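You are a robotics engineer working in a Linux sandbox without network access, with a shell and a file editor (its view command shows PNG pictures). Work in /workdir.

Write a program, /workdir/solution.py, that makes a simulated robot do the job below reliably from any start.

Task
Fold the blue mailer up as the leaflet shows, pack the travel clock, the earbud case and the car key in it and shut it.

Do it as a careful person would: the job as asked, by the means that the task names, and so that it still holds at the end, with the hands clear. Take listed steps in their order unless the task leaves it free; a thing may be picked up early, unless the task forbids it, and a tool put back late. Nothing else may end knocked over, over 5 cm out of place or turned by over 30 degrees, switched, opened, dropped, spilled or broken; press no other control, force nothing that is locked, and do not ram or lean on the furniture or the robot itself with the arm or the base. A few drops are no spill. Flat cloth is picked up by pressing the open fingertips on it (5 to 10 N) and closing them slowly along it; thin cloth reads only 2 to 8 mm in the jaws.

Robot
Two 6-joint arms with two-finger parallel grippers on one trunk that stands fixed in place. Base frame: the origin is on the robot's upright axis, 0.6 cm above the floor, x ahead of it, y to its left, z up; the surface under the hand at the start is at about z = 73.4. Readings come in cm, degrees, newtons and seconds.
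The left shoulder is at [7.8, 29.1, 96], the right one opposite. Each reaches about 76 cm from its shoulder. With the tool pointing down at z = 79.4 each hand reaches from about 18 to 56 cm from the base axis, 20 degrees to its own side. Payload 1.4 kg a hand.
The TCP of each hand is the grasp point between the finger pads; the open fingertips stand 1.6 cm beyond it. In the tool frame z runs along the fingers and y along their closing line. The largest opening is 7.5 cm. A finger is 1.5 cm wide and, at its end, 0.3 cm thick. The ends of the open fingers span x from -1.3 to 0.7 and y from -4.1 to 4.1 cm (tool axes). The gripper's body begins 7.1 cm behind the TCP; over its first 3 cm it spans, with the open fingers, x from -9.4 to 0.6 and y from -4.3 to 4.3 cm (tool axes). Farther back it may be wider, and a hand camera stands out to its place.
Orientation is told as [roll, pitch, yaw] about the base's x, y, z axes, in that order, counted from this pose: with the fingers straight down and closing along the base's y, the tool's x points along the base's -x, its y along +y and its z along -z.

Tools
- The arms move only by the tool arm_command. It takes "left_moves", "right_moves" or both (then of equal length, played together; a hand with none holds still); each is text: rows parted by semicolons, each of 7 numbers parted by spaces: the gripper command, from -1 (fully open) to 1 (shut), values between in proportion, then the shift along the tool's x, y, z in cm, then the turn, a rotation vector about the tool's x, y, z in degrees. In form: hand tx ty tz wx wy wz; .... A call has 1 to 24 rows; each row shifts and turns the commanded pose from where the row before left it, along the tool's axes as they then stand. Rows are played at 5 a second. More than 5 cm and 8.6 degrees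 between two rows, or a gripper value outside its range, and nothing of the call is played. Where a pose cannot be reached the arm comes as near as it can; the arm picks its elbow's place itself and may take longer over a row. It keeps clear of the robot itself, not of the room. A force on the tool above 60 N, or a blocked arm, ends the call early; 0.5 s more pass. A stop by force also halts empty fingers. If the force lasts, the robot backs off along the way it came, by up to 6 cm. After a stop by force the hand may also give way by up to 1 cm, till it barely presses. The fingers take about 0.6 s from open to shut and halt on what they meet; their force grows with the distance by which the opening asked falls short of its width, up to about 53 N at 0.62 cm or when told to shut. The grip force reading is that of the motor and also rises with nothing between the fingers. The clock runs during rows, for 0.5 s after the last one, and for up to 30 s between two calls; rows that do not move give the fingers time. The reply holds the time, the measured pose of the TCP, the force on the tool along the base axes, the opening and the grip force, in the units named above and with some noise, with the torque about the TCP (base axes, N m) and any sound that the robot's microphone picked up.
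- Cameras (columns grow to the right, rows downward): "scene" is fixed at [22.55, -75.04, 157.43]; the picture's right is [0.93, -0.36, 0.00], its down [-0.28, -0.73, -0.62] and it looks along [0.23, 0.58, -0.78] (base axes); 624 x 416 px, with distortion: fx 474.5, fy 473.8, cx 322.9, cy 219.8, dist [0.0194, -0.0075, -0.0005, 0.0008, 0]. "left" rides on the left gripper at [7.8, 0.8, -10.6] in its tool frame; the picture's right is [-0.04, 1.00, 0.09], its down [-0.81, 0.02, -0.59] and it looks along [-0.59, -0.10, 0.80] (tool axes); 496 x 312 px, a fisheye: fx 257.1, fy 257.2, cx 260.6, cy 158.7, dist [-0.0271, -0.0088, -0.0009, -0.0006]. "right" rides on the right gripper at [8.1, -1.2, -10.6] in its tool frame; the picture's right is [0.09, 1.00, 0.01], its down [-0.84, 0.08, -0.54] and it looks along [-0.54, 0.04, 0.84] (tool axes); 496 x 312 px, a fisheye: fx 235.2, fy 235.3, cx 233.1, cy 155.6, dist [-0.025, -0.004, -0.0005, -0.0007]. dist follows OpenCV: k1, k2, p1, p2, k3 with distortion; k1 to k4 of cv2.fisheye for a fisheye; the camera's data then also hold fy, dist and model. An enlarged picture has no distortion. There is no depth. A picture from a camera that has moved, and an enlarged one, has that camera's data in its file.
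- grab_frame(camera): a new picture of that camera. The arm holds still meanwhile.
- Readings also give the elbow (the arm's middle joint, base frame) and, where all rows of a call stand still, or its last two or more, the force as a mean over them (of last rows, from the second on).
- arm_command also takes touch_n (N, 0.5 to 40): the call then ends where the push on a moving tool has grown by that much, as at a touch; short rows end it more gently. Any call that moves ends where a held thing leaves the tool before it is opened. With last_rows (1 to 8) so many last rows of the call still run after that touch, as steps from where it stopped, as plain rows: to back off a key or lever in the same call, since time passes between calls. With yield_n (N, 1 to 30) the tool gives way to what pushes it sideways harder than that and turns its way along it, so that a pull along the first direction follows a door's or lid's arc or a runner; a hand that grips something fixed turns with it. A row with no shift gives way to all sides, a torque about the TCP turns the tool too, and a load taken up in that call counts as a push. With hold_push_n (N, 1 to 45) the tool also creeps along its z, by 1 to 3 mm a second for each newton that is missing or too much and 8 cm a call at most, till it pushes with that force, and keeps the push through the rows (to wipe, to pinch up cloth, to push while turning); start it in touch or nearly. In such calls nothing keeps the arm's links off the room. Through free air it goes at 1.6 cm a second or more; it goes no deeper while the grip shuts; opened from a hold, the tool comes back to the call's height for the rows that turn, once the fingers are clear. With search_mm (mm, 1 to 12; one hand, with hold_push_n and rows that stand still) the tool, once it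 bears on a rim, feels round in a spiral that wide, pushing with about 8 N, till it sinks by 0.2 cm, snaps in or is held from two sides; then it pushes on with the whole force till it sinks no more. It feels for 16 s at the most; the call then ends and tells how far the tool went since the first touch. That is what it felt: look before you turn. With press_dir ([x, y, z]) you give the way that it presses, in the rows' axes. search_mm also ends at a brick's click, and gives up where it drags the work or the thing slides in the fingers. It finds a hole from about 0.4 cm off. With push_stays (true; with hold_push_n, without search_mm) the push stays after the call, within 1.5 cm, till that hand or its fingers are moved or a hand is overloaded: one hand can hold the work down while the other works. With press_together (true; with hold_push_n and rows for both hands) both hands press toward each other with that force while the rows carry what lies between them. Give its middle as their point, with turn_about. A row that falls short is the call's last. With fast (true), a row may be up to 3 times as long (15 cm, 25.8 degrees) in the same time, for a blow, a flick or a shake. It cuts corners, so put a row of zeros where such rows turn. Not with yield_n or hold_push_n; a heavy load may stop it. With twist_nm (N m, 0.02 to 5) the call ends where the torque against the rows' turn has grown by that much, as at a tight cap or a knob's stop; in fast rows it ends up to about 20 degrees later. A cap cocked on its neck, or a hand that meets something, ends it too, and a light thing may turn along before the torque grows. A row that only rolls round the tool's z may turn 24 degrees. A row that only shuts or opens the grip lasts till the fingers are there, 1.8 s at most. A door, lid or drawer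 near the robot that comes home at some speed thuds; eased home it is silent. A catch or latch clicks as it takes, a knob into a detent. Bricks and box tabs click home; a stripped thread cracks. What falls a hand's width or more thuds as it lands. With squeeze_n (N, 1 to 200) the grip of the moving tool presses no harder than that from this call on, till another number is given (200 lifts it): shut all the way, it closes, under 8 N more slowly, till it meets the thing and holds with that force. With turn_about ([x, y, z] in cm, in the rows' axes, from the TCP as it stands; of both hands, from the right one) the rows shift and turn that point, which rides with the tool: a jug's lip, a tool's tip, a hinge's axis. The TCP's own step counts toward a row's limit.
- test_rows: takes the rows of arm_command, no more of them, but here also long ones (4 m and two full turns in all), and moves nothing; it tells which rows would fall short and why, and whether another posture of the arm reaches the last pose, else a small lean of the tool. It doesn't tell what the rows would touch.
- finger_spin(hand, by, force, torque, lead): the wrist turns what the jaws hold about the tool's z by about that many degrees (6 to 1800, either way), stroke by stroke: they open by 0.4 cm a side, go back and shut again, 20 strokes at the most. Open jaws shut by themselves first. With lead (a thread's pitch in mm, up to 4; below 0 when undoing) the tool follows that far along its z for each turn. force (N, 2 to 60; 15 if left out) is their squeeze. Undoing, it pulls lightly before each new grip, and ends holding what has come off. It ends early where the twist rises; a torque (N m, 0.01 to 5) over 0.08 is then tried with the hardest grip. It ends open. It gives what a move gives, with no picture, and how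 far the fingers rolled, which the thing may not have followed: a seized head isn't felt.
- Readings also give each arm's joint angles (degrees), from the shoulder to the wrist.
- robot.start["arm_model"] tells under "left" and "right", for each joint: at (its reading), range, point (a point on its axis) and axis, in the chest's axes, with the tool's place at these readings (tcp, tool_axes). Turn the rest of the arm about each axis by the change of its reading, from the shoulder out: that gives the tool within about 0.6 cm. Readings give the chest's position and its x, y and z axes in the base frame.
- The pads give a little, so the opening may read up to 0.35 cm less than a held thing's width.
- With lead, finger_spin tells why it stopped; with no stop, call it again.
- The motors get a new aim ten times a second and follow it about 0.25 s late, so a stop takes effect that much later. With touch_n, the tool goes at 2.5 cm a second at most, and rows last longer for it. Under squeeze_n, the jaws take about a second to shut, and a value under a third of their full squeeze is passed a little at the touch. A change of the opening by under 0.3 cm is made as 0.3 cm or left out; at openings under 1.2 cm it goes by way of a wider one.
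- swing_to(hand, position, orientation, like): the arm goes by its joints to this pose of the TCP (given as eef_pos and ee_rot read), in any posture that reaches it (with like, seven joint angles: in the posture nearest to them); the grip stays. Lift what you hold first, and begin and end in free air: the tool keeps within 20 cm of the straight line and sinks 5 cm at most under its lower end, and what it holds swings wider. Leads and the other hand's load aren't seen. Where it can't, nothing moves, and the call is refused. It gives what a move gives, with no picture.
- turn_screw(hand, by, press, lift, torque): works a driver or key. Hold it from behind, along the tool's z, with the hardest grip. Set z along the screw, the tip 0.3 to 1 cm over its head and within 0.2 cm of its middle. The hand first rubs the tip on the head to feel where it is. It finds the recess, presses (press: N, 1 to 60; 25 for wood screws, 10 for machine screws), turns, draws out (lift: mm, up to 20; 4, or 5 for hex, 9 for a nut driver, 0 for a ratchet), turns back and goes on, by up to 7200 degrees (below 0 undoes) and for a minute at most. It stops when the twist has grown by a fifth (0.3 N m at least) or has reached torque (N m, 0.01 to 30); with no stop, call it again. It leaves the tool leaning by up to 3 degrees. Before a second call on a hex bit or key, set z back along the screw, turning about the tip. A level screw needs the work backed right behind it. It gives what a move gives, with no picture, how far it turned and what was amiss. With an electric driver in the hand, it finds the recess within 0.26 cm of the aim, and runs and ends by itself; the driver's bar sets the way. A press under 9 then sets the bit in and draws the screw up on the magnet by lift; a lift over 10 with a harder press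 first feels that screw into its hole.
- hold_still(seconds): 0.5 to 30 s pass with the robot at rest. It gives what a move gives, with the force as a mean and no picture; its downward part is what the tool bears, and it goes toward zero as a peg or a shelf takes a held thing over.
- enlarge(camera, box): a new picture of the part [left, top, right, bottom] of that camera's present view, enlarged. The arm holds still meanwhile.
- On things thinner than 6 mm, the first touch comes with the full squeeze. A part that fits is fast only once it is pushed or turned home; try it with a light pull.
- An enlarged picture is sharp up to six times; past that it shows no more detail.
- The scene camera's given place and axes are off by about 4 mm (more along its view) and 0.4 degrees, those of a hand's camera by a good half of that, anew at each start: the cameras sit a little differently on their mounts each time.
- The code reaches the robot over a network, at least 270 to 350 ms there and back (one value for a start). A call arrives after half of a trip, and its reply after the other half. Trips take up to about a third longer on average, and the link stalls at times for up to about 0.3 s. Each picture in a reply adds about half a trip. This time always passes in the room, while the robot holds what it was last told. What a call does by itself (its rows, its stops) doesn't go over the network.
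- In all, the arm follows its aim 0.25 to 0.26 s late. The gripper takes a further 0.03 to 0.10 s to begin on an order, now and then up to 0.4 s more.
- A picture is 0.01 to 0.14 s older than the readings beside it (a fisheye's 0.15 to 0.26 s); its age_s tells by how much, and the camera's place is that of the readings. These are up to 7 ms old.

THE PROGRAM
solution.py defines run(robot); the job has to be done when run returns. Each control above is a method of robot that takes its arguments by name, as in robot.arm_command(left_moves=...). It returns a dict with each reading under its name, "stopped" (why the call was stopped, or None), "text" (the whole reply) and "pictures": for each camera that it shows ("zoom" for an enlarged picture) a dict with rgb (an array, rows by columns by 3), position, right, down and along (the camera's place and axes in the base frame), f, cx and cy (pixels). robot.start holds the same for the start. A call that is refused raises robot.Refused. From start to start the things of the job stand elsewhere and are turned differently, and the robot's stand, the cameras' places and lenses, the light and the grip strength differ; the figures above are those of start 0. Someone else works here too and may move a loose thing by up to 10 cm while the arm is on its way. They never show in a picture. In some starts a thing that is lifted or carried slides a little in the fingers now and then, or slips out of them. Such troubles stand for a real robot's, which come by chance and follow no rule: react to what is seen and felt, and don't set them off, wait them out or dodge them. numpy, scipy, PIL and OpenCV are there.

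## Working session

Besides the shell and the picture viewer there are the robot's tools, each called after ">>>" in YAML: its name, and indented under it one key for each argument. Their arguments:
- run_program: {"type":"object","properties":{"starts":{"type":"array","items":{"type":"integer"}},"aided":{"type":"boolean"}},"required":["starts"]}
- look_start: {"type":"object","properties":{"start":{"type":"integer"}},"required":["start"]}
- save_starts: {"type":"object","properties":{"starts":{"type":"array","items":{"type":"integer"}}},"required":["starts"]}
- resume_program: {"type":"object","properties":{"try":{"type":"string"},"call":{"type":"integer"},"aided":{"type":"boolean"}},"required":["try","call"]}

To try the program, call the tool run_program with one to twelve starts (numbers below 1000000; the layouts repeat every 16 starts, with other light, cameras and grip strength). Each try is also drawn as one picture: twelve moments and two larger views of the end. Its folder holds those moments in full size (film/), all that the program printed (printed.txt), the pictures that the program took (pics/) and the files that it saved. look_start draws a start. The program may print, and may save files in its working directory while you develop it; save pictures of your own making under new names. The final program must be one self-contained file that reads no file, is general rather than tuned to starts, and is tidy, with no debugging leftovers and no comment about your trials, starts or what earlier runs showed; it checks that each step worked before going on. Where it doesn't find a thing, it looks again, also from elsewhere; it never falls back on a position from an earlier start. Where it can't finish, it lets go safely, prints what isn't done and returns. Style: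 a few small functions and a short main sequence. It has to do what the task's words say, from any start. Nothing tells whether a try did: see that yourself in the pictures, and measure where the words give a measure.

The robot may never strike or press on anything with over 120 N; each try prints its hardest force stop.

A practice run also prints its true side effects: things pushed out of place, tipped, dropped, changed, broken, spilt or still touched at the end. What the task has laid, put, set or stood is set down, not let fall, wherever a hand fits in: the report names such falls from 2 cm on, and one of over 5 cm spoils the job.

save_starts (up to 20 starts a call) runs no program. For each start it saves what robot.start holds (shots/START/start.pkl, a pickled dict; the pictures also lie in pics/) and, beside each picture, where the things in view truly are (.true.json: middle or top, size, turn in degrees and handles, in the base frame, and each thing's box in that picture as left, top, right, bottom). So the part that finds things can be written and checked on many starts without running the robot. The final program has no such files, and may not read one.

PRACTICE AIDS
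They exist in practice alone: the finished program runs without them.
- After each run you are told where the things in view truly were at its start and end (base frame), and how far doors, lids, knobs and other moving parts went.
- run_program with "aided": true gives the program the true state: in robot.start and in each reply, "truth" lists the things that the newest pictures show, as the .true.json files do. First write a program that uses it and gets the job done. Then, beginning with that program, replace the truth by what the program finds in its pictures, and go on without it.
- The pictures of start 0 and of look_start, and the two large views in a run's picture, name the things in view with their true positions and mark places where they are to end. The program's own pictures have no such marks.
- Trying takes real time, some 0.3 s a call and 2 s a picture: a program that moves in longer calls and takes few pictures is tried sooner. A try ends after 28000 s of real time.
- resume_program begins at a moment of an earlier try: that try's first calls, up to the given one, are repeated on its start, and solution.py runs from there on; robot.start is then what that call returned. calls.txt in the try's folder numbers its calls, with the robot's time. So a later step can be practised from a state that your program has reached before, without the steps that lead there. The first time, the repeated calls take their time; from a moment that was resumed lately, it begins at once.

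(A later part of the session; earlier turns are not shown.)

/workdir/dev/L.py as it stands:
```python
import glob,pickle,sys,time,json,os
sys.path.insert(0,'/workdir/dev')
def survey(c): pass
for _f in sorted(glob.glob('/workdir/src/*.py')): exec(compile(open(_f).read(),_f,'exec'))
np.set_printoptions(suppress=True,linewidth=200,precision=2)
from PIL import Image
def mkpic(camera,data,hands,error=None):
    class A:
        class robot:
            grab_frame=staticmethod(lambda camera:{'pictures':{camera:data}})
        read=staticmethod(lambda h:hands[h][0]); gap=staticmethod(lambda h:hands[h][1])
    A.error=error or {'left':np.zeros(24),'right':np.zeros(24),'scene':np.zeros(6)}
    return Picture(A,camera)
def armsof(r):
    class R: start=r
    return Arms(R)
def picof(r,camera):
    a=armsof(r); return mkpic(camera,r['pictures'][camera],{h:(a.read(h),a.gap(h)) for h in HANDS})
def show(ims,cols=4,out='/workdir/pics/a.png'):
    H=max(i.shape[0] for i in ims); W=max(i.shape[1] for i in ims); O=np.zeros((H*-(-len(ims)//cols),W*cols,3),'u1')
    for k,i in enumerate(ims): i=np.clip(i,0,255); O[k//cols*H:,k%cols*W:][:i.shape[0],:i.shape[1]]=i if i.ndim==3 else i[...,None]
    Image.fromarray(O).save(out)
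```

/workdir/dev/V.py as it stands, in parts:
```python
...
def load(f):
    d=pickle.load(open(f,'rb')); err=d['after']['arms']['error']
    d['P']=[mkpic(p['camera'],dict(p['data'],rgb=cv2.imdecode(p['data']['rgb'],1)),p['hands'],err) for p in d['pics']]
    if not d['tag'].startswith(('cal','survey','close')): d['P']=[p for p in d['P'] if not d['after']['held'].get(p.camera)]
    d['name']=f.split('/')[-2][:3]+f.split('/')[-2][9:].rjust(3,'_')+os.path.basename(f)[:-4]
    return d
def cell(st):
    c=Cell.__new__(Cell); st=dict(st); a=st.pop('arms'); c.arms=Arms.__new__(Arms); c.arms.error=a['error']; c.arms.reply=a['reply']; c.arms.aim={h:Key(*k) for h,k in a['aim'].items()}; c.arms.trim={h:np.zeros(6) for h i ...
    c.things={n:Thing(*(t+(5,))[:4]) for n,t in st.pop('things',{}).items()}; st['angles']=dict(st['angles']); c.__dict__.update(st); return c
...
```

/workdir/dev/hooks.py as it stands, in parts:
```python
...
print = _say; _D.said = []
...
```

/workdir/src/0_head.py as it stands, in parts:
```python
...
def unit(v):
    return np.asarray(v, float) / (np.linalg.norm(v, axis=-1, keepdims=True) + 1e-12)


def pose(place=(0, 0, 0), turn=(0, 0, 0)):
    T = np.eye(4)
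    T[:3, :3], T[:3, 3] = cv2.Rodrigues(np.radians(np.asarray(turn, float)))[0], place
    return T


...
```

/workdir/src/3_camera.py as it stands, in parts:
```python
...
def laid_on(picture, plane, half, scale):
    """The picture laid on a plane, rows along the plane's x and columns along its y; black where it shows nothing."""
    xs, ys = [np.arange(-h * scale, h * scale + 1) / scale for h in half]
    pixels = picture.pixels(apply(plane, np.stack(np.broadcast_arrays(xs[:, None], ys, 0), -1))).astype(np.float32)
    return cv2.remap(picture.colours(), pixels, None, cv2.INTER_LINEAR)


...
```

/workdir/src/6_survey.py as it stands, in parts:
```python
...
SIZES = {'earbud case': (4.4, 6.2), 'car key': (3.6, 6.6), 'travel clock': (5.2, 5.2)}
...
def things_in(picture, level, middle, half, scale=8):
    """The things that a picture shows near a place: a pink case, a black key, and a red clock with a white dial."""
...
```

>>> resume_program:
  try: "077_start11"
  call: 751
  aided: true

```text
start 11: the program ran to its end; ended at 1434 s after 24 calls; force stops 0; side effects: none; picture: runs/082_start11/film.png
truly, at the start (base frame, cm): blue mailer middle [45.9, -11.2, 73.2], turned 137.0 degrees; travel clock middle [58.8, 10.3, 73.9], turned -103.0 degrees; blue mailer inside top [45.7, -11.5, 73.3], turned 137.0 degrees; earbud case middle [44.0, -40.5, 74.1], turned 80.0 degrees; car key middle [39.7, 19.7, 73.9], turned -140.0 degrees; blue mailer lid middle [33.7, -24.4, 73.2], turned to -0.0 degrees (shut 90.0, open 0.0); blue mailer right inner wall middle [31.3, 2.3, 73.2], turned to -0.0 degrees (shut 90.0, open 0.0); blue mailer back wall middle [39.8, -17.9, 73.2], turned to -0.0 degrees (shut 90.0, open 0.0); blue mailer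 right wall top middle [33.9, 0.0, 73.2], turned to -0.0 degrees (shut 90.0, open 0.0); blue mailer right lid wing middle [25.6, -16.9, 73.2], turned to -0.0 degrees (shut 90.0, open 0.0); blue mailer right outer wall middle [36.4, -2.4, 73.2], turned to -0.0 degrees (shut 90.0, open 0.0); blue mailer right back ear middle [31.0, -9.5, 73.2], turned to -0.0 degrees (shut 90.0, open 0.0); blue mailer right front ear middle [43.1, 3.5, 73.2], turned to -0.0 degrees (shut 90.0, open 0.0); blue mailer tuck flap middle [27.9, -30.6, 73.2], turned to -0.0 degrees (shut 90.0, open 0.0); blue mailer left lid wing middle [41.8, -31.9, 73.2], turned to 0.0 degrees (shut 90.0, open 0.0); blue mailer left back ear middle [48.8, -26.0, 73.2], turned to 0.0 degrees (shut 90.0, open 0.0)
truly, at the end (base frame, cm): blue mailer middle [40.8, -0.2, 73.2], turned -89.0 degrees; travel clock middle [41.0, -1.2, 74.2], turned -89.0 degrees; blue mailer inside top [41.2, -0.2, 73.3], turned -89.0 degrees; earbud case middle [39.4, 4.8, 74.4], turned 91.0 degrees; car key middle [41.3, -7.0, 74.2], turned -81.0 degrees; blue mailer tuck flap middle [35.3, -0.3, 78.5], turned to 97.3 degrees (shut 90.0, open 0.0); blue mailer lid middle [41.0, -0.2, 80.4], turned to 80.6 degrees (shut 90.0, open 0.0); blue mailer back wall middle [46.7, -0.2, 76.4], turned to 90.2 degrees (shut 90.0, open 0.0); blue mailer left wall top middle [40.6, 9.3, 79.6], turned to 79.8 degrees (shut 90.0, open 0.0); blue mailer left lid wing middle [40.4, 8.4, 78.1], turned to 92.0 degrees (shut 90.0, open 0.0); blue mailer left inner wall middle [40.6, 8.9, 76.5], turned to 99.4 degrees (shut 90.0, open 0.0); blue mailer left outer wall middle [40.6, 9.6, 76.4], turned to 89.6 degrees (shut 90.0, open 0.0); blue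 mailer front wall middle [34.9, -0.3, 76.3], turned to 89.4 degrees (shut 90.0, open 0.0); blue mailer right wall top middle [40.9, -9.8, 79.6], turned to 80.8 degrees (shut 90.0, open 0.0); blue mailer right lid wing middle [40.7, -9.0, 78.1], turned to 89.0 degrees (shut 90.0, open 0.0); blue mailer right front ear middle [37.6, -9.8, 76.2], turned to 89.5 degrees (shut 90.0, open 0.0)
truly, parts that move: blue mailer lid turns from 90 (shut) to 0 (open) degrees: -0 at the start, -2.1 to 80.6 on the way, 80.6 at the end; blue mailer right inner wall turns from 90 (shut) to 0 (open) degrees: -0 at the start, -0 to 99.4 on the way, 98.5 at the end; blue mailer back wall turns from 90 (shut) to 0 (open) degrees: -0 at the start, -0 to 91.2 on the way, 90.2 at the end; blue mailer right wall top turns from 90 (shut) to 0 (open) degrees: -0 at the start, -0 to 80.8 on the way, 80.8 at the end; blue mailer right lid wing turns from 90 (shut) to 0 (open) degrees: -0 at the start, -0 to 92.6 on the way, 89 at the end; blue mailer right outer wall turns from 90 (shut) to 0 (open) degrees: -0 at the start, -0 to 89.6 on the way, 89.6 at the end; blue mailer right back ear turns from 90 (shut) to 0 (open) degrees: -0 at the start, -0 to 89.5 on the way, 89.5 at the end; blue mailer right front ear turns from 90 (shut) to 0 (open) degrees: -0 at the start, -0 to 89.5 on the way, 89.5 at the end
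#775 end box [ 0.  -0.2  0.  -0.7] 0 F89 B90 l81 f97 w89 92 edge -5.6 2.4 [ 0.1 -5.4 12. ] [ 0. -1. -1.] [-6.7  9.7  4.9] [-0.  0. -1.] 7.02
```

```bash
cd /workdir; cat $(ls -d runs/* | tail -1)/log.txt
```

```text
#754 backed box [0.1 0.1 0.  0.2] 0 F89 B90 l-1 fnan w93 92 edge nan nan [19.2 -9.  23.9] [ 1. -0.  0.] [1.4 6.9 2.6] [ 3.  0. -2.] 7.5
#757 down box [ 0.1 -0.4  0.  -0.9] 0 F89 B91 l50 f66 w92 92 edge -8.3 10.9 [-0.2 -3.  12.2] [ 0. -0.  1.] [1.2 7.4 2.6] [ 1. -1. -1.] 7.2
#759 bent box [0.1 0.8 0.  0.8] 0 F89 B91 l60 f108 w92 92 edge -5.4 6.3 [ 0.1 -3.1 10.2] [-2.  0.  2.] [1.4 6.8 2.6] [ 3.  1. -2.] 4.0
#764 trimmed box [0.  0.8 0.  1.4] 0 F89 B91 l58 f112 w92 92 edge -4.9 6.5 [ 0.1 -2.8 10.5] [-4. -1.  2.] [1.5 6.7 2.6] [ 5. -1. -0.] 4.0
#768 tuck box [0.1 0.7 0.  1.1] 0 F89 B91 l70 f124 w92 92 edge -3.6 4.4 [-0.1 -3.   7.9] [-3. -1.  2.] [1.5 6.8 2.6] [ 4. -1. -1.] 3.99
#770 80 box [ 0.  -0.1  0.  -0.5] 0 F89 B91 l77 f100 w92 92 edge -5.6 2.9 [-0.3 -4.6  7.9] [-1. -0.  3.] [1.4 6.8 2.7] [ 1. -0. -0.] 7.03
#772 91 box [-0.1  0.   0.  -0.5] 0 F89 B90 l80 f98 w91 92 edge -5.6 2.3 [-0.3 -4.8  7.2] [-6. -5. 24.] [1.4 6.8 2.7] [ 4. -0. -2.] 6.99
#775 end box [ 0.  -0.2  0.  -0.7] 0 F89 B90 l81 f97 w89 92 edge -5.6 2.4 [ 0.1 -5.4 12. ] [ 0. -1. -1.] [-6.7  9.7  4.9] [-0.  0. -1.] 7.02
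```

```bash
cd /workdir; cat src/6_survey.py; python3 - <<E
import pickle,glob,cv2,numpy as np
from PIL import Image
ims=[]
for s in (11,15,8,3):
    f=glob.glob('runs/077_start%d/L*inside.pkl'%s)[0]; d=pickle.load(open(f,'rb'))
    ims.append(np.vstack([np.uint8(255*(cv2.imdecode(p['data']['rgb'],1)/255)**.7) for p in d['pics']]))
Image.fromarray(np.hstack(ims)).save('pics/a.png')
E
grep -n "STEP pack travel" -A22 runs/077_start11/detail.txt | cut -c1-150
```

```text
# ---------------------------------------------------------------- the table and the things on it

Thing = namedtuple('Thing', 'name place yaw width')  # yaw: the way that its length lies
SIZES = {'earbud case': (4.4, 6.2), 'car key': (3.6, 6.6), 'travel clock': (5.2, 5.2)}
SURVEY_EYES = [EYES['top']] + [((x, y, 29), (x + 14, y, 0)) for y, x in product((12, 29, 46), (36, 27, 18))]


def turn_between(a, b):
    period = 90 if a.name == 'travel clock' else 180
    return (b.yaw - a.yaw + period / 2) % period - period / 2


def tidied(mask, closing, opening):
    for operation, size in ((cv2.MORPH_CLOSE, closing), (cv2.MORPH_OPEN, opening)):
        mask = cv2.morphologyEx(np.uint8(mask), operation, cv2.getStructuringElement(cv2.MORPH_ELLIPSE, (size, size)))
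    return mask


def things_in(picture, level, middle, half, scale=8):
    """The things that a picture shows near a place: a pink case, a black key, and a red clock with a white dial."""
    rgb = laid_on(picture, pose([*middle, level + 1.1]), half, scale)
    (light, hue), redness = against_table(rgb), (rgb[..., 0] + 8) / (rgb[..., 1] + 8)
    redder, cooler = hue[..., 0] - hue[..., 1], hue[..., 2] - hue[..., 0]
    red, grey = redder - light / 3 > .33, (cooler > .12) & (redness < 1.22) & (blueness(rgb) < .13)
    pink = (redder > .04) & (hue[..., 1] < -.05) & (light > -.3) & ~red
    masks = {'earbud case': tidied(pink, 3, 13), 'car key': tidied(grey & (light < -.22), 7, 15),
             'travel clock': tidied(red | grey & (light > 0), 7, 7)}
    unseen = cv2.dilate(np.uint8(rgb.max(2) == 0), np.ones((9, 9))) > 0
    for name, mask in masks.items():
        for outline in cv2.findContours(mask, cv2.RETR_EXTERNAL, cv2.CHAIN_APPROX_NONE)[0]:
            centre, sides, yaw = cv2.minAreaRect(np.float32(outline[:, 0, ::-1] / scale + middle - half))
            off, slant = np.sort(sides) - SIZES[name], np.linalg.norm(picture.pose[:2, 3] - centre) / (picture.pose[2, 3] - level)
            if slant < 1.5 and off.min() > -1.1 and off.max() < 1.2 + slant and cv2.contourArea(outline) > .7 * np.prod(sides) * scale ** 2:
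                within = cv2.drawContours(0 * mask, [outline], 0, 1, -1) > 0
                if not unseen[within].any() and picture.shows([*centre, level]) and (name != 'travel clock' or red[within].mean() > .1):
                    yield Thing(name, np.array(centre), yaw + 90 * (sides[1] > sides[0]), min(sides))


def table_in(pictures, level):
    """The corners of the table's top."""
    middle, half = np.array([45, 0]), np.array([35, 70])
    maps = [laid_on(p, pose([*middle, level - .15]), half, 1) for p in pictures]
    mask = tidied(sum(map(like_table, maps)) >= 2, 1, 5)
    parts = [part for part in cv2.findContours(mask, cv2.RETR_EXTERNAL, cv2.CHAIN_APPROX_SIMPLE)[0] if cv2.contourArea(part) > 400]
    if not parts:
        raise Stuck('the table cannot be made out')
    return cv2.convexHull(np.float32(np.vstack(parts)[:, 0, ::-1] + middle - half))[:, 0]


def on_table(c, places):
    """How far places, given as complex numbers, lie within the table's edges."""
    return -outside(c.table, np.stack([np.real(places), np.imag(places)], -1))


def agreed(c, pictures, names):
    """Note those of the named things that at least two pictures show at one place; return the names of the others."""
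    found = [t for p in pictures for t in things_in(p, c.level, (42, 0), (30, 66)) if on_table(c, t.place @ [1, 1j]) > 0]
    missing = []
    for name in names:
        groups = [[b for b in found if b.name == name and np.linalg.norm(a.place - b.place) < 1.5] for a in found if a.name == name]
        group = max(groups, key=len, default=[])
        if len(group) < 2:
            missing.append(name)
        else:
            c.things[name] = min(group, key=lambda a: sum(abs(turn_between(a, b)) / 20 + np.linalg.norm(a.place - b.place) for b in group))
    return missing


def survey(c, names=tuple(SIZES)):
    """Look over the whole table for the named things, from other places again if one is not found."""
    pictures = []
    for spread in (0, 5, 8):
        for hand, (eye, target) in product(HANDS, SURVEY_EYES):
            by = c.random.normal(0, spread, 3) * [1, 1, .3]
            k = c.gaze(hand, eye + by, target + by * [2, 2, 0])
            if c.ease(hand, k) > -4:
                c.travel(hand, k)
                pictures.append(Picture(c.arms, hand))
        pictures.append(Picture(c.arms, 'scene'))
        if c.table is None:
            c.table = table_in(pictures, c.level)
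            c.ahead = np.clip(10 - on_table(c, 40), 0, 6)
        if not (names := agreed(c, pictures, names)):
            return
    raise Stuck('the %s cannot be found' % names[0])


def look_closely(c, name, hand, leeway):
    """Find a thing anew in the picture of a hand that is near it. Returns whether it is there to be seen."""
    place = c.things[name].place
    found = [t for t in things_in(Picture(c.arms, hand), c.level, place, (16, 16)) if t.name == name]
    c.things[name] = min(found, key=lambda t: np.linalg.norm(t.place - place), default=c.things[name])
    if np.linalg.norm(c.things[name].place - place) > leeway:
        raise Stuck('the %s has moved' % name)
    return bool(found)
223:STEP pack travel clock~
224-#637 pack left tip [-0.3 -0.1  1.1] lag [ 0.1  0.1  0.2 -0.2  0.1 -0.4] F [-0.4, 0.2, 0.7] gap 0.0 
225-#638 pack left tip [-0.3 -0.1 10. ] lag [ 0.1  0.1 -0.  -0.2 -0.  -0.1] F [0.1, 0.5, -2.0] gap 4.5 
226-#641 pick_up left tip [47.7  5.4  4.2] lag [-0.2  0.1  0.1  0.   0.2  0.8] F [-1.8, -1.5, 1.0] gap 7.5 
227-#642 pick_up left tip [48.4  7.1  0.7] lag [-0.2  0.1  0.1 -0.   0.2  0.7] F [-2.1, -0.7, 0.7] gap 7.5 
228-#644 pick_up left tip [48.4  7.3  0.7] lag [-0.1  0.1  0.1 -0.1 -0.   0.2] F [-0.5, -0.3, 0.4] gap 5.36 
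229-#645 pick_up left tip [48.4  7.2  9.6] lag [-0.1  0.1 -0.  -0.   0.   0.2] F [1.1, 0.3, -0.8] gap 5.36 
230-#647 set_down left tip [-0.2 -0.3  1. ] lag [-0.1  0.2  0.1  0.1  0.2 -0.1] F [0.3, -0.3, 2.5] gap 5.36 
231-#648 set_down left tip [-0.3 -0.2  1. ] lag [-0.   0.1  0.1 -0.   0.1 -0.1] F [-1.1, 0.3, -0.6] gap 6.16 
232-#649 set_down left tip [-0.3 -0.2 11.3] lag [-0.   0.1 -0.2 -0.   0.2 -0.2] F [0.3, 1.0, -0.1] gap 6.16 
233-LOOK   #664 (41.8 0.6 -92)  case[-4.9 -1.4  1.2] y91 t0  key[6.8 0.2 1. ] y100 t0 lock[1.1 0.2 1. ] y91 t0
234-STEP fold lids wing~
235-#666 pinch l tip [-4.8 -5.9  3. ] lag [-0.   0.   0.  -0.1  0.2  0.1] F [-1.4, -0.4, 0.7] gap 0.22 
236-#667 hold_front l tip [-4.9 -5.8  3. ] lag [ 0.6  0.7  0.5  1.7 -1.9  0.2] F [-0.1, -0.1, 4.2] gap 0.22 
237-#668 carry right tip [-5.7 -7.   3.2] lag [ 0.3 -0.  -0.  -0.4 -0.1 -0.6] F [0.6, 0.9, -1.7] gap 0.22 
238-#669 hold_front right tip [-5.1 -5.8  2.9] lag [ 1.3  1.5  1.1  4.1 -2.5  0.4] F [0.0, 1.1, 16.8] gap 0.22 
239-LOOK   #676 (40.4 -0.3 -90) 
240-#677 hold_front right tip [-4.7 -6.1  2.9] lag [ 1.3  1.5  1.1  4.2 -2.6  0.4] F [-0.3, -1.3, 15.0] gap 0.22 
241-#680 fold_wing r tip [12.8 10.  11.2] lag [-0.1  0.1 -0.2  0.4  0.3 -0.4] F [2.1, 0.5, -0.5] gap 0.0 
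242-#681 fold_wing r tip [ 5.4  5.6 14.2] lag [-0.1  0.3 -0.1  0.4  0.2  0.2] F [-2.3, 1.1, 1.1] gap 2.41 
243-#682 fold_wing r tip [ 5.8  6.2 14.4] lag [-0.1  0.  -0.1 -0.   0.2 -0.1] F [-2.3, 1.2, -1.4] gap 0.74 
244-#683 fold_wing r tip [11.7  7.4 18. ] lag [ 0.1  0.  -0.2  0.2  0.2  0.3] F [0.8, 0.4, -1.0] gap 3.04 
245-LOOK   #691 (40.4 -0.3 -91) B=89 lid=-3 w-=92
```

View /workdir/pics/a.png

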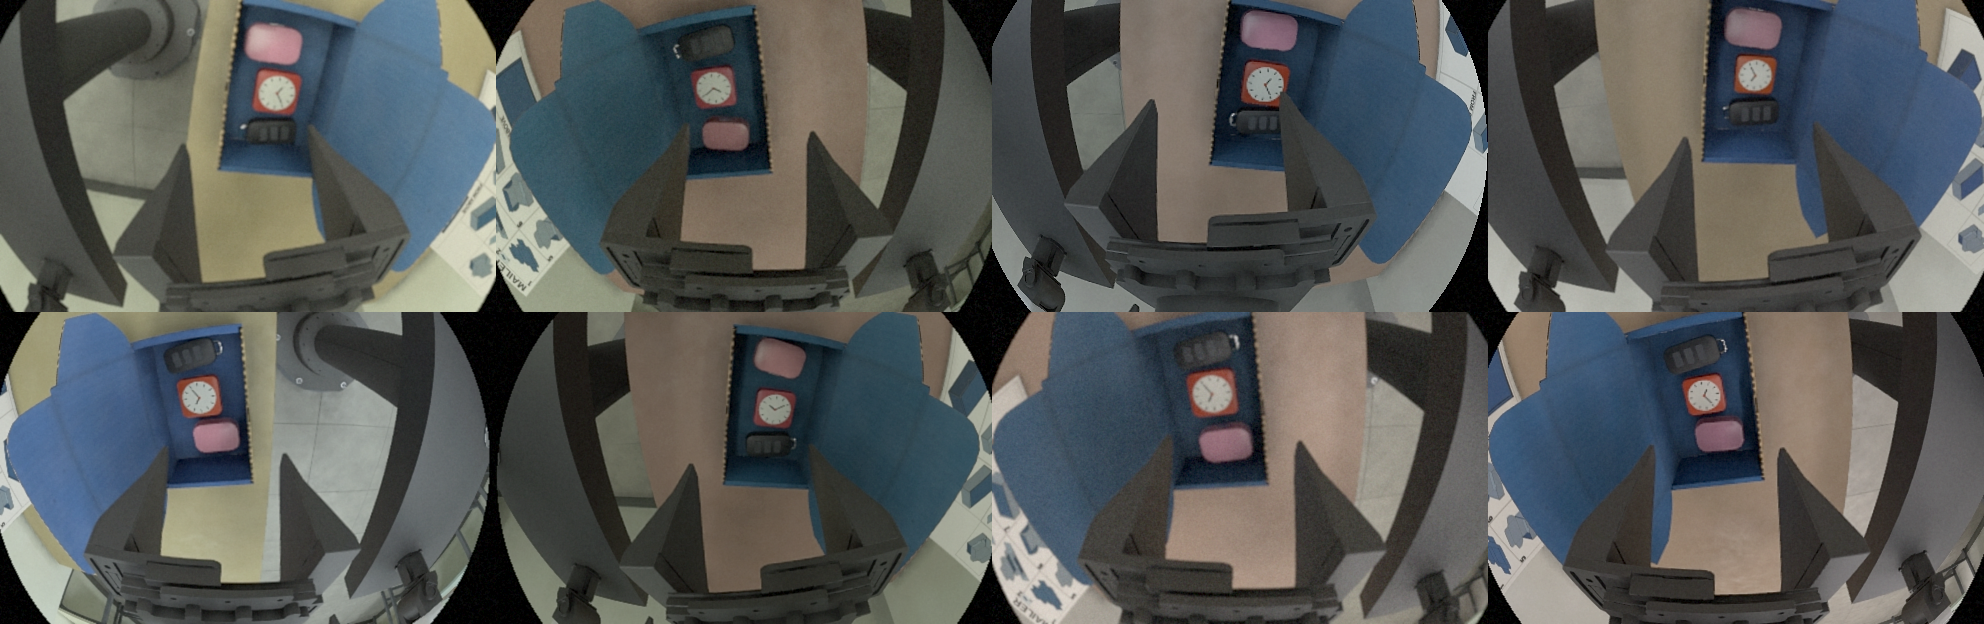

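```bash
cd /workdir/dev; cat sb.py | head -40; sed -n '/^def laid_on/,/^def like_table/p' ../src/3_camera.py; grep -n "def like_table" -A6 ../src/*.py;  grep -n "def blueness" -A4 ../src/*.py; cat lib.py 2>/dev/null | head -30
```

```text
"""per-view detection bench"""
from V import *
ims=[]; E={n:[] for n in SIZES}
for f in files(sys.argv[1]):
    if not any(k in f for k in('survey','close','inside')): continue
    d=load(f); c=cell(d['after']); T=d['truth']['things']; s=''; P=d['P'][:16]; cl='survey' not in f
    names=[d['tag'][6:]] if 'close' in f else SIZES
    al=[list(things_in(p,c.level,*((T[names[0]][0][:2],(16,16)) if 'close' in f else ((42,0),(30,66))))) for p in P]
    for n in names:
        ok=[[t for t in a if t.name==n and np.linalg.norm(t.place-T[n][0][:2])<1.5] for a in al]
        E[n]+=[[cl,np.linalg.norm(o[0].place-T[n][0][:2]),abs(turn_between(o[0],o[0]._replace(yaw=T[n][1]))),o[0].width-min(T[n][3][:2])] for o in ok if o]
        bad=sum(t.name==n for a in al for t in a)-sum(map(len,ok))
        if not cl or bad or not all(ok): s+=' %s %d(%d)'%(n[-4:],sum(map(len,ok)),bad)
        for p,o,a in zip(P,ok,al):
            r=p.pose[:3,3]-T[n][0]; k=laid_on(p,pose([*T[n][0][:2],c.level+1.1]),(7,7),6)
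            if not o and (cl or r[2]>np.hypot(*r[:2]) and (k[15:-15,15:-15].max(2)>0).all() and (k.mean(2)>50).mean()>.6): ims.append(cv2.putText(np.uint8(255*(k/255)**.7),d['name'][3:6]+n[-3:]+'C'*cl,(0,10),0,.4,(0,255,0)))
            for t in a:
                if t.name==n and not any(t is x for x in o): ims.append(cv2.putText(np.uint8(255*(laid_on(p,pose([*t.place,c.level+1.1]),(7,7),6)/255)**.7),d['name'][3:6]+n[-3:],(0,10),0,.4,(255,0,0)))
    if s: print(d['name'][:14],s,end=' | ')
print()
for n,e in E.items():
    e=np.array(e); print(n,*[np.quantile(e[e[:,0]==k,1:],[.5,.9,1],0).T.round(1).tolist() for k in(0,1) if (e[:,0]==k).any()])
show(ims[:80],20)
def laid_on(picture, plane, half, scale):
    """The picture laid on a plane, rows along the plane's x and columns along its y; black where it shows nothing."""
    xs, ys = [np.arange(-h * scale, h * scale + 1) / scale for h in half]
    pixels = picture.pixels(apply(plane, np.stack(np.broadcast_arrays(xs[:, None], ys, 0), -1))).astype(np.float32)
    return cv2.remap(picture.colours(), pixels, None, cv2.INTER_LINEAR)


# ---------------------------------------------------------------- the flat blank as a calibration target

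ERROR_SIZES = np.r_[[2] * 6, .3, .3, .3, 1, 1, 1, [1] * 6, [.2] * 6]


def find_blank(pictures, z):
    """The rough pose of the flat blank, or None: its shape is slid over what is blue as seen from above."""
    middle, half = np.array([40, 0]), np.array([60, 90])
    maps = [laid_on(p, pose([*middle, z]), half, 1) for p in pictures]
    card, table = sum(blueness(rgb) > .2 for rgb in maps), sum(map(like_table, maps))
    votes = (card - table) / np.maximum(1, card + table)
    found = []
    for yaw in range(-180, 180, 3):
        shape = np.zeros((63, 63), np.float32)
        for p in PANELS.values():
            corners = p.corners @ pose(turn=[0, 0, yaw])[:2, :2].T + 31
            cv2.fillConvexPoly(shape, np.int32(corners[:, ::-1] * 16), 1, shift=4)
        match = cv2.matchTemplate(votes.astype(np.float32), shape, cv2.TM_CCORR) / shape.sum()
        found.append((match.max(), yaw, *np.unravel_index(match.argmax(), match.shape)))
    match, yaw, *cell = max(found)
    return pose([*(middle - half + cell + 31), z], [0, 0, yaw]) if match > .45 else None


def sight_blank(picture, blank, reaches):
    """The camera's pose in the blank's frame from the blank's outline, and weights that tell how sure it is; or None."""
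    rgb, camera, points = picture.colours(), inv(blank) @ picture.pose, OUTLINE + [0, 0, .15]
    planes = blueness(rgb), rgb[..., 0], rgb[..., 1]
    for reach in reaches:
        at = picture.pixels(points, camera)
        across = unit((picture.pixels(points + .1 * np.cross([0, 0, 1], OUTWARD), camera) - at)[:, ::-1] * [-1, 1])
        steps = np.arange(-reach - 2, reach + 2.1, .25)
        blue, red, green = [sample(plane, at[:, None] + steps[:, None] * across[:, None]) for plane in planes]
        drop = (blue[:, 5:-11] - blue[:, 11:-5]) * (blue[:, :-16] > .1) * (blue[:, 16:] < .04) * (red[:, 16:] > .85 * green[:, :-16])
        seen = drop.max(1) > .08
        if seen.sum() < 70:
            return None
        edge = at + steps[8:-8][drop.argmax(1)][:, None] * across

        def misses(x):
            off = picture.pixels(points[seen], camera @ pose(x[:3], x[3:])) - edge[seen]
            return np.r_[(off * across[seen]).sum(1), x * reach / 30]
        fit = least_squares(misses, np.zeros(6), loss='soft_l1', f_scale=reach / 6, max_nfev=8)
        camera = camera @ pose(fit.x[:3], fit.x[3:])
    if np.median(np.abs(fit.fun)) > .6:
        return None
    spread = 3 * inv(fit.jac.T @ fit.jac) + np.diag([.04] * 3 + [.12] * 3) ** 2
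    return camera, inv(np.linalg.cholesky(spread))


def fit_errors(arms, pictures, blank, reaches):
    """Set the errors of arms and cameras so that all pictures agree. Returns the blank's pose and the share that do."""
    sights = [(p, *s) for p in pictures if (s := sight_blank(p, blank, reaches))]

    def parts(x):
        return {'left': x[:24], 'right': x[24:48], 'scene': x[48:54]}, blank @ pose(x[54:57], [0, 0, x[57]])

    def misses(x):
        error, M = parts(x)
        return np.r_[np.ravel([weights @ numbers(inv(M @ camera) @ p.placed(error[p.camera])) for p, camera, weights in sights]),
                     x / np.r_[ERROR_SIZES, ERROR_SIZES, .4, .4, .8, .4, .4, .4, 5, 5, 2, 10]]
    x = np.r_[arms.error['left'], arms.error['right'], arms.error['scene'], 0, 0, 0, 0]
    slopes = (np.array([misses(x + .01 * d) for d in np.eye(58)]) - misses(x)).T / .01
    fit = least_squares(misses, x, lambda _: slopes.copy(), loss='soft_l1', f_scale=2, max_nfev=30)
    arms.error, blank = parts(fit.x)
    for p in pictures:
        p.pose = p.placed(arms.error[p.camera])
    return blank, (np.abs(fit.fun[:-58]).reshape(-1, 6).max(1) < 6).sum() / len(pictures)


../src/3_camera.py:61:def like_table(rgb):
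../src/3_camera.py-62-    light, hue = against_table(rgb)
../src/3_camera.py-63-    return np.hypot(np.linalg.norm(hue, axis=-1) / .11, np.maximum(light / .45, -light / .8)) < 1
../src/3_camera.py-64-
../src/3_camera.py-65-
../src/3_camera.py-66-def sample(image, pixels):
../src/3_camera.py-67-    return map_coordinates(image, [pixels[..., 1], pixels[..., 0]], order=1)
../src/3_camera.py:49:def blueness(rgb):
../src/3_camera.py-50-    return (rgb[..., 2] - rgb[..., 0]) / (rgb[..., 2] + rgb[..., 0] + 20)
../src/3_camera.py-51-
../src/3_camera.py-52-
../src/3_camera.py-53-def against_table(rgb):
```

```bash
cd /workdir/dev; sed -n 53,60p ../src/3_camera.py; cat V.py; cat > ib.py <<'E'
from V import *
ims=[];E={n:[] for n in SIZES}
for f in sorted(glob.glob('/workdir/runs/07[2-7]*/L*.pkl')):
    if 'inside' in f:
        d=load(f); c=cell(d['after']); T=d['truth']['things']
        print(d['name'],[[ (t.name[-4:],round(np.linalg.norm(t.place-T[t.name][0][:2]),1)) for t in things_in(p,c.level,c.box[:2,3],(16,16))] for p in d['P']])
        ims+=[np.uint8(255*(laid_on(p,c.box@pose([0,0,1.5]),(10,7),14)/255)**.7) for p in d['P']]
    if 'close' in f:
        d=load(f); c=cell(d['after']); T=d['truth']['things']; n=d['tag'][6:]; p=d['P'][0]
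        if n not in T: continue
        r=T[n][0]-p.pose[:3,3]; w=unit(r[:2]); e=c.things[n].place-T[n][0][:2]
        E[n].append([np.hypot(*r[:2])/-r[2],-r[2],e@w,w[0]*e[1]-w[1]*e[0],*T[n][3]])
for n,e in E.items():
    e=np.array(e); print(n,len(e),'size',e[:,4:].min(0),e[:,4:].max(0))
    for a,b in ((0,.3),(.3,.6),(.6,.9),(.9,1.2),(1.2,3)):
        k=e[(e[:,0]>a)&(e[:,0]<b)]
        if len(k): print('  ',a,len(k),k[:,:4].mean(0).round(2),k[:,2:4].std(0).round(2))
show(ims,8)
E
OMP_NUM_THREADS=1 python3 ib.py
```

```text
def against_table(rgb):
    """Each pixel's brightness and hue relative to the table, which is taken to be the warmest wide area in view."""
    blue, shown = blueness(rgb), (blueness(rgb) < .1) & (rgb.max(-1) > 30)
    table = np.median(rgb[shown & (blue <= np.quantile(blue[shown], .35))], 0) if shown.any() else 255
    logs = np.log((rgb + 8) / (table + 8))
    return logs.mean(-1), logs - logs.mean(-1, keepdims=True)


"""vision bench helpers"""
from L import *
import L as _L
def files(run): return sorted(f for r in run.split(',') for f in glob.glob('/workdir/runs/%s*/L*.pkl'%r))
def load(f):
    d=pickle.load(open(f,'rb')); err=d['after']['arms']['error']
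    d['P']=[mkpic(p['camera'],dict(p['data'],rgb=cv2.imdecode(p['data']['rgb'],1)),p['hands'],err) for p in d['pics']]
    if not d['tag'].startswith(('cal','survey','close')): d['P']=[p for p in d['P'] if not d['after']['held'].get(p.camera)]
    d['name']=f.split('/')[-2][:3]+f.split('/')[-2][9:].rjust(3,'_')+os.path.basename(f)[:-4]
    return d
def cell(st):
    c=Cell.__new__(Cell); st=dict(st); a=st.pop('arms'); c.arms=Arms.__new__(Arms); c.arms.error=a['error']; c.arms.reply=a['reply']; c.arms.aim={h:Key(*k) for h,k in a['aim'].items()}; c.arms.trim={h:np.zeros(6) for h in HANDS}
    c.things={n:Thing(*(t+(5,))[:4]) for n,t in st.pop('things',{}).items()}; st['angles']=dict(st['angles']); c.__dict__.update(st); return c
def overlay(p,box,angles,col=(255,255,0),im=None,s=1,gain=1.3):
    if im is None: im=cv2.resize(np.clip(p.data['rgb']*gain,0,255).astype('u1'),None,fx=s,fy=s,interpolation=cv2.INTER_CUBIC)
    for n,P in PANELS.items():
        C=P.corners; pts=np.vstack([np.linspace(a,b,6) for a,b in zip(C,np.roll(C,-1,0))])
        px=(p.pixels(apply(box@fold(n,angles),np.c_[pts,np.zeros(len(pts))]))+.5)*s-.5
        cv2.polylines(im,[np.int32(np.clip(px,-3000,3000)*16)],True,col,1,cv2.LINE_AA,4)
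    return im
def find(run,n): return [f for f in files(run) if pickle.load(open(f,'rb'))['n']==n][-1]
if __name__=='__main__':
    ims=[]
    for n in sys.argv[2:]:
        d=load(find(sys.argv[1],int(n))); print(d['name'],{k:round(v) for k,v in d['truth']['angles'].items()})
        row=[cv2.resize(np.clip(p.data['rgb']*1.3,0,255).astype('u1'),(400,252),interpolation=cv2.INTER_AREA) for p in d['P']]; ims+=(row+[row[0]*0]*5)[:5]
    show(ims,5)
077_11L047_inside [[('case', np.float64(0.1)), (' key', np.float64(0.3))], [('case', np.float64(0.6)), (' key', np.float64(0.2))]]
077_15L049_inside [[('case', np.float64(0.7)), (' key', np.float64(0.3)), ('lock', np.float64(0.3))], [('case', np.float64(0.6)), (' key', np.float64(0.3)), ('lock', np.float64(0.4))]]
077__3L045_inside [[('case', np.float64(0.2)), (' key', np.float64(0.3))], [('case', np.float64(0.4)), (' key', np.float64(0.1)), ('lock', np.float64(0.7))]]
077__5L047_inside [[('case', np.float64(0.3)), (' key', np.float64(0.3)), ('lock', np.float64(0.6))], [('case', np.float64(0.4)), (' key', np.float64(0.2))]]
077__8L046_inside [[('case', np.float64(0.5))], [('case', np.float64(0.5)), (' key', np.float64(0.2))]]
earbud case 36 size [4.4 6.1 1.9] [4.7 6.6 2.2]
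   0 3 [ 0.16 20.58 -0.05  0.  ] [0.08 0.07]
   0.3 10 [ 0.43 17.89 -0.04  0.02] [0.67 0.22]
   0.6 8 [ 0.73 13.96  0.33  0.05] [0.24 0.16]
   0.9 4 [ 1.18 11.55  0.33 -0.15] [0.28 0.09]
   1.2 11 [ 1.49 10.1   0.69 -0.03] [0.33 0.26]
car key 37 size [3.6 7.5 1.7] [3.6 7.5 1.7]
   0 7 [ 0.16 20.71  0.19 -1.  ] [0.5  2.38]
   0.3 12 [ 0.4  16.12  0.01 -0.54] [0.41 1.91]
   0.6 4 [ 0.73 12.52 -0.07  0.08] [0.2  0.03]
   0.9 2 [ 1.19 13.45  0.38  0.1 ] [0.01 0.07]
   1.2 12 [ 1.51 10.85  0.17  0.01] [0.37 0.18]
travel clock 38 size [4.8 4.8 1.7] [5.6 5.6 1.9]
   0 6 [ 0.17 21.15 -0.01  0.02] [0.25 0.11]
   0.3 10 [ 0.42 15.91  0.14  0.1 ] [0.27 0.25]
   0.6 3 [ 0.77 14.21  2.13  0.16] [2.94 0.15]
   0.9 2 [ 1.16 11.71 -0.02  0.  ] [0.13 0.07]
   1.2 17 [ 1.64 10.22 -0.23  0.02] [0.16 0.08]
```

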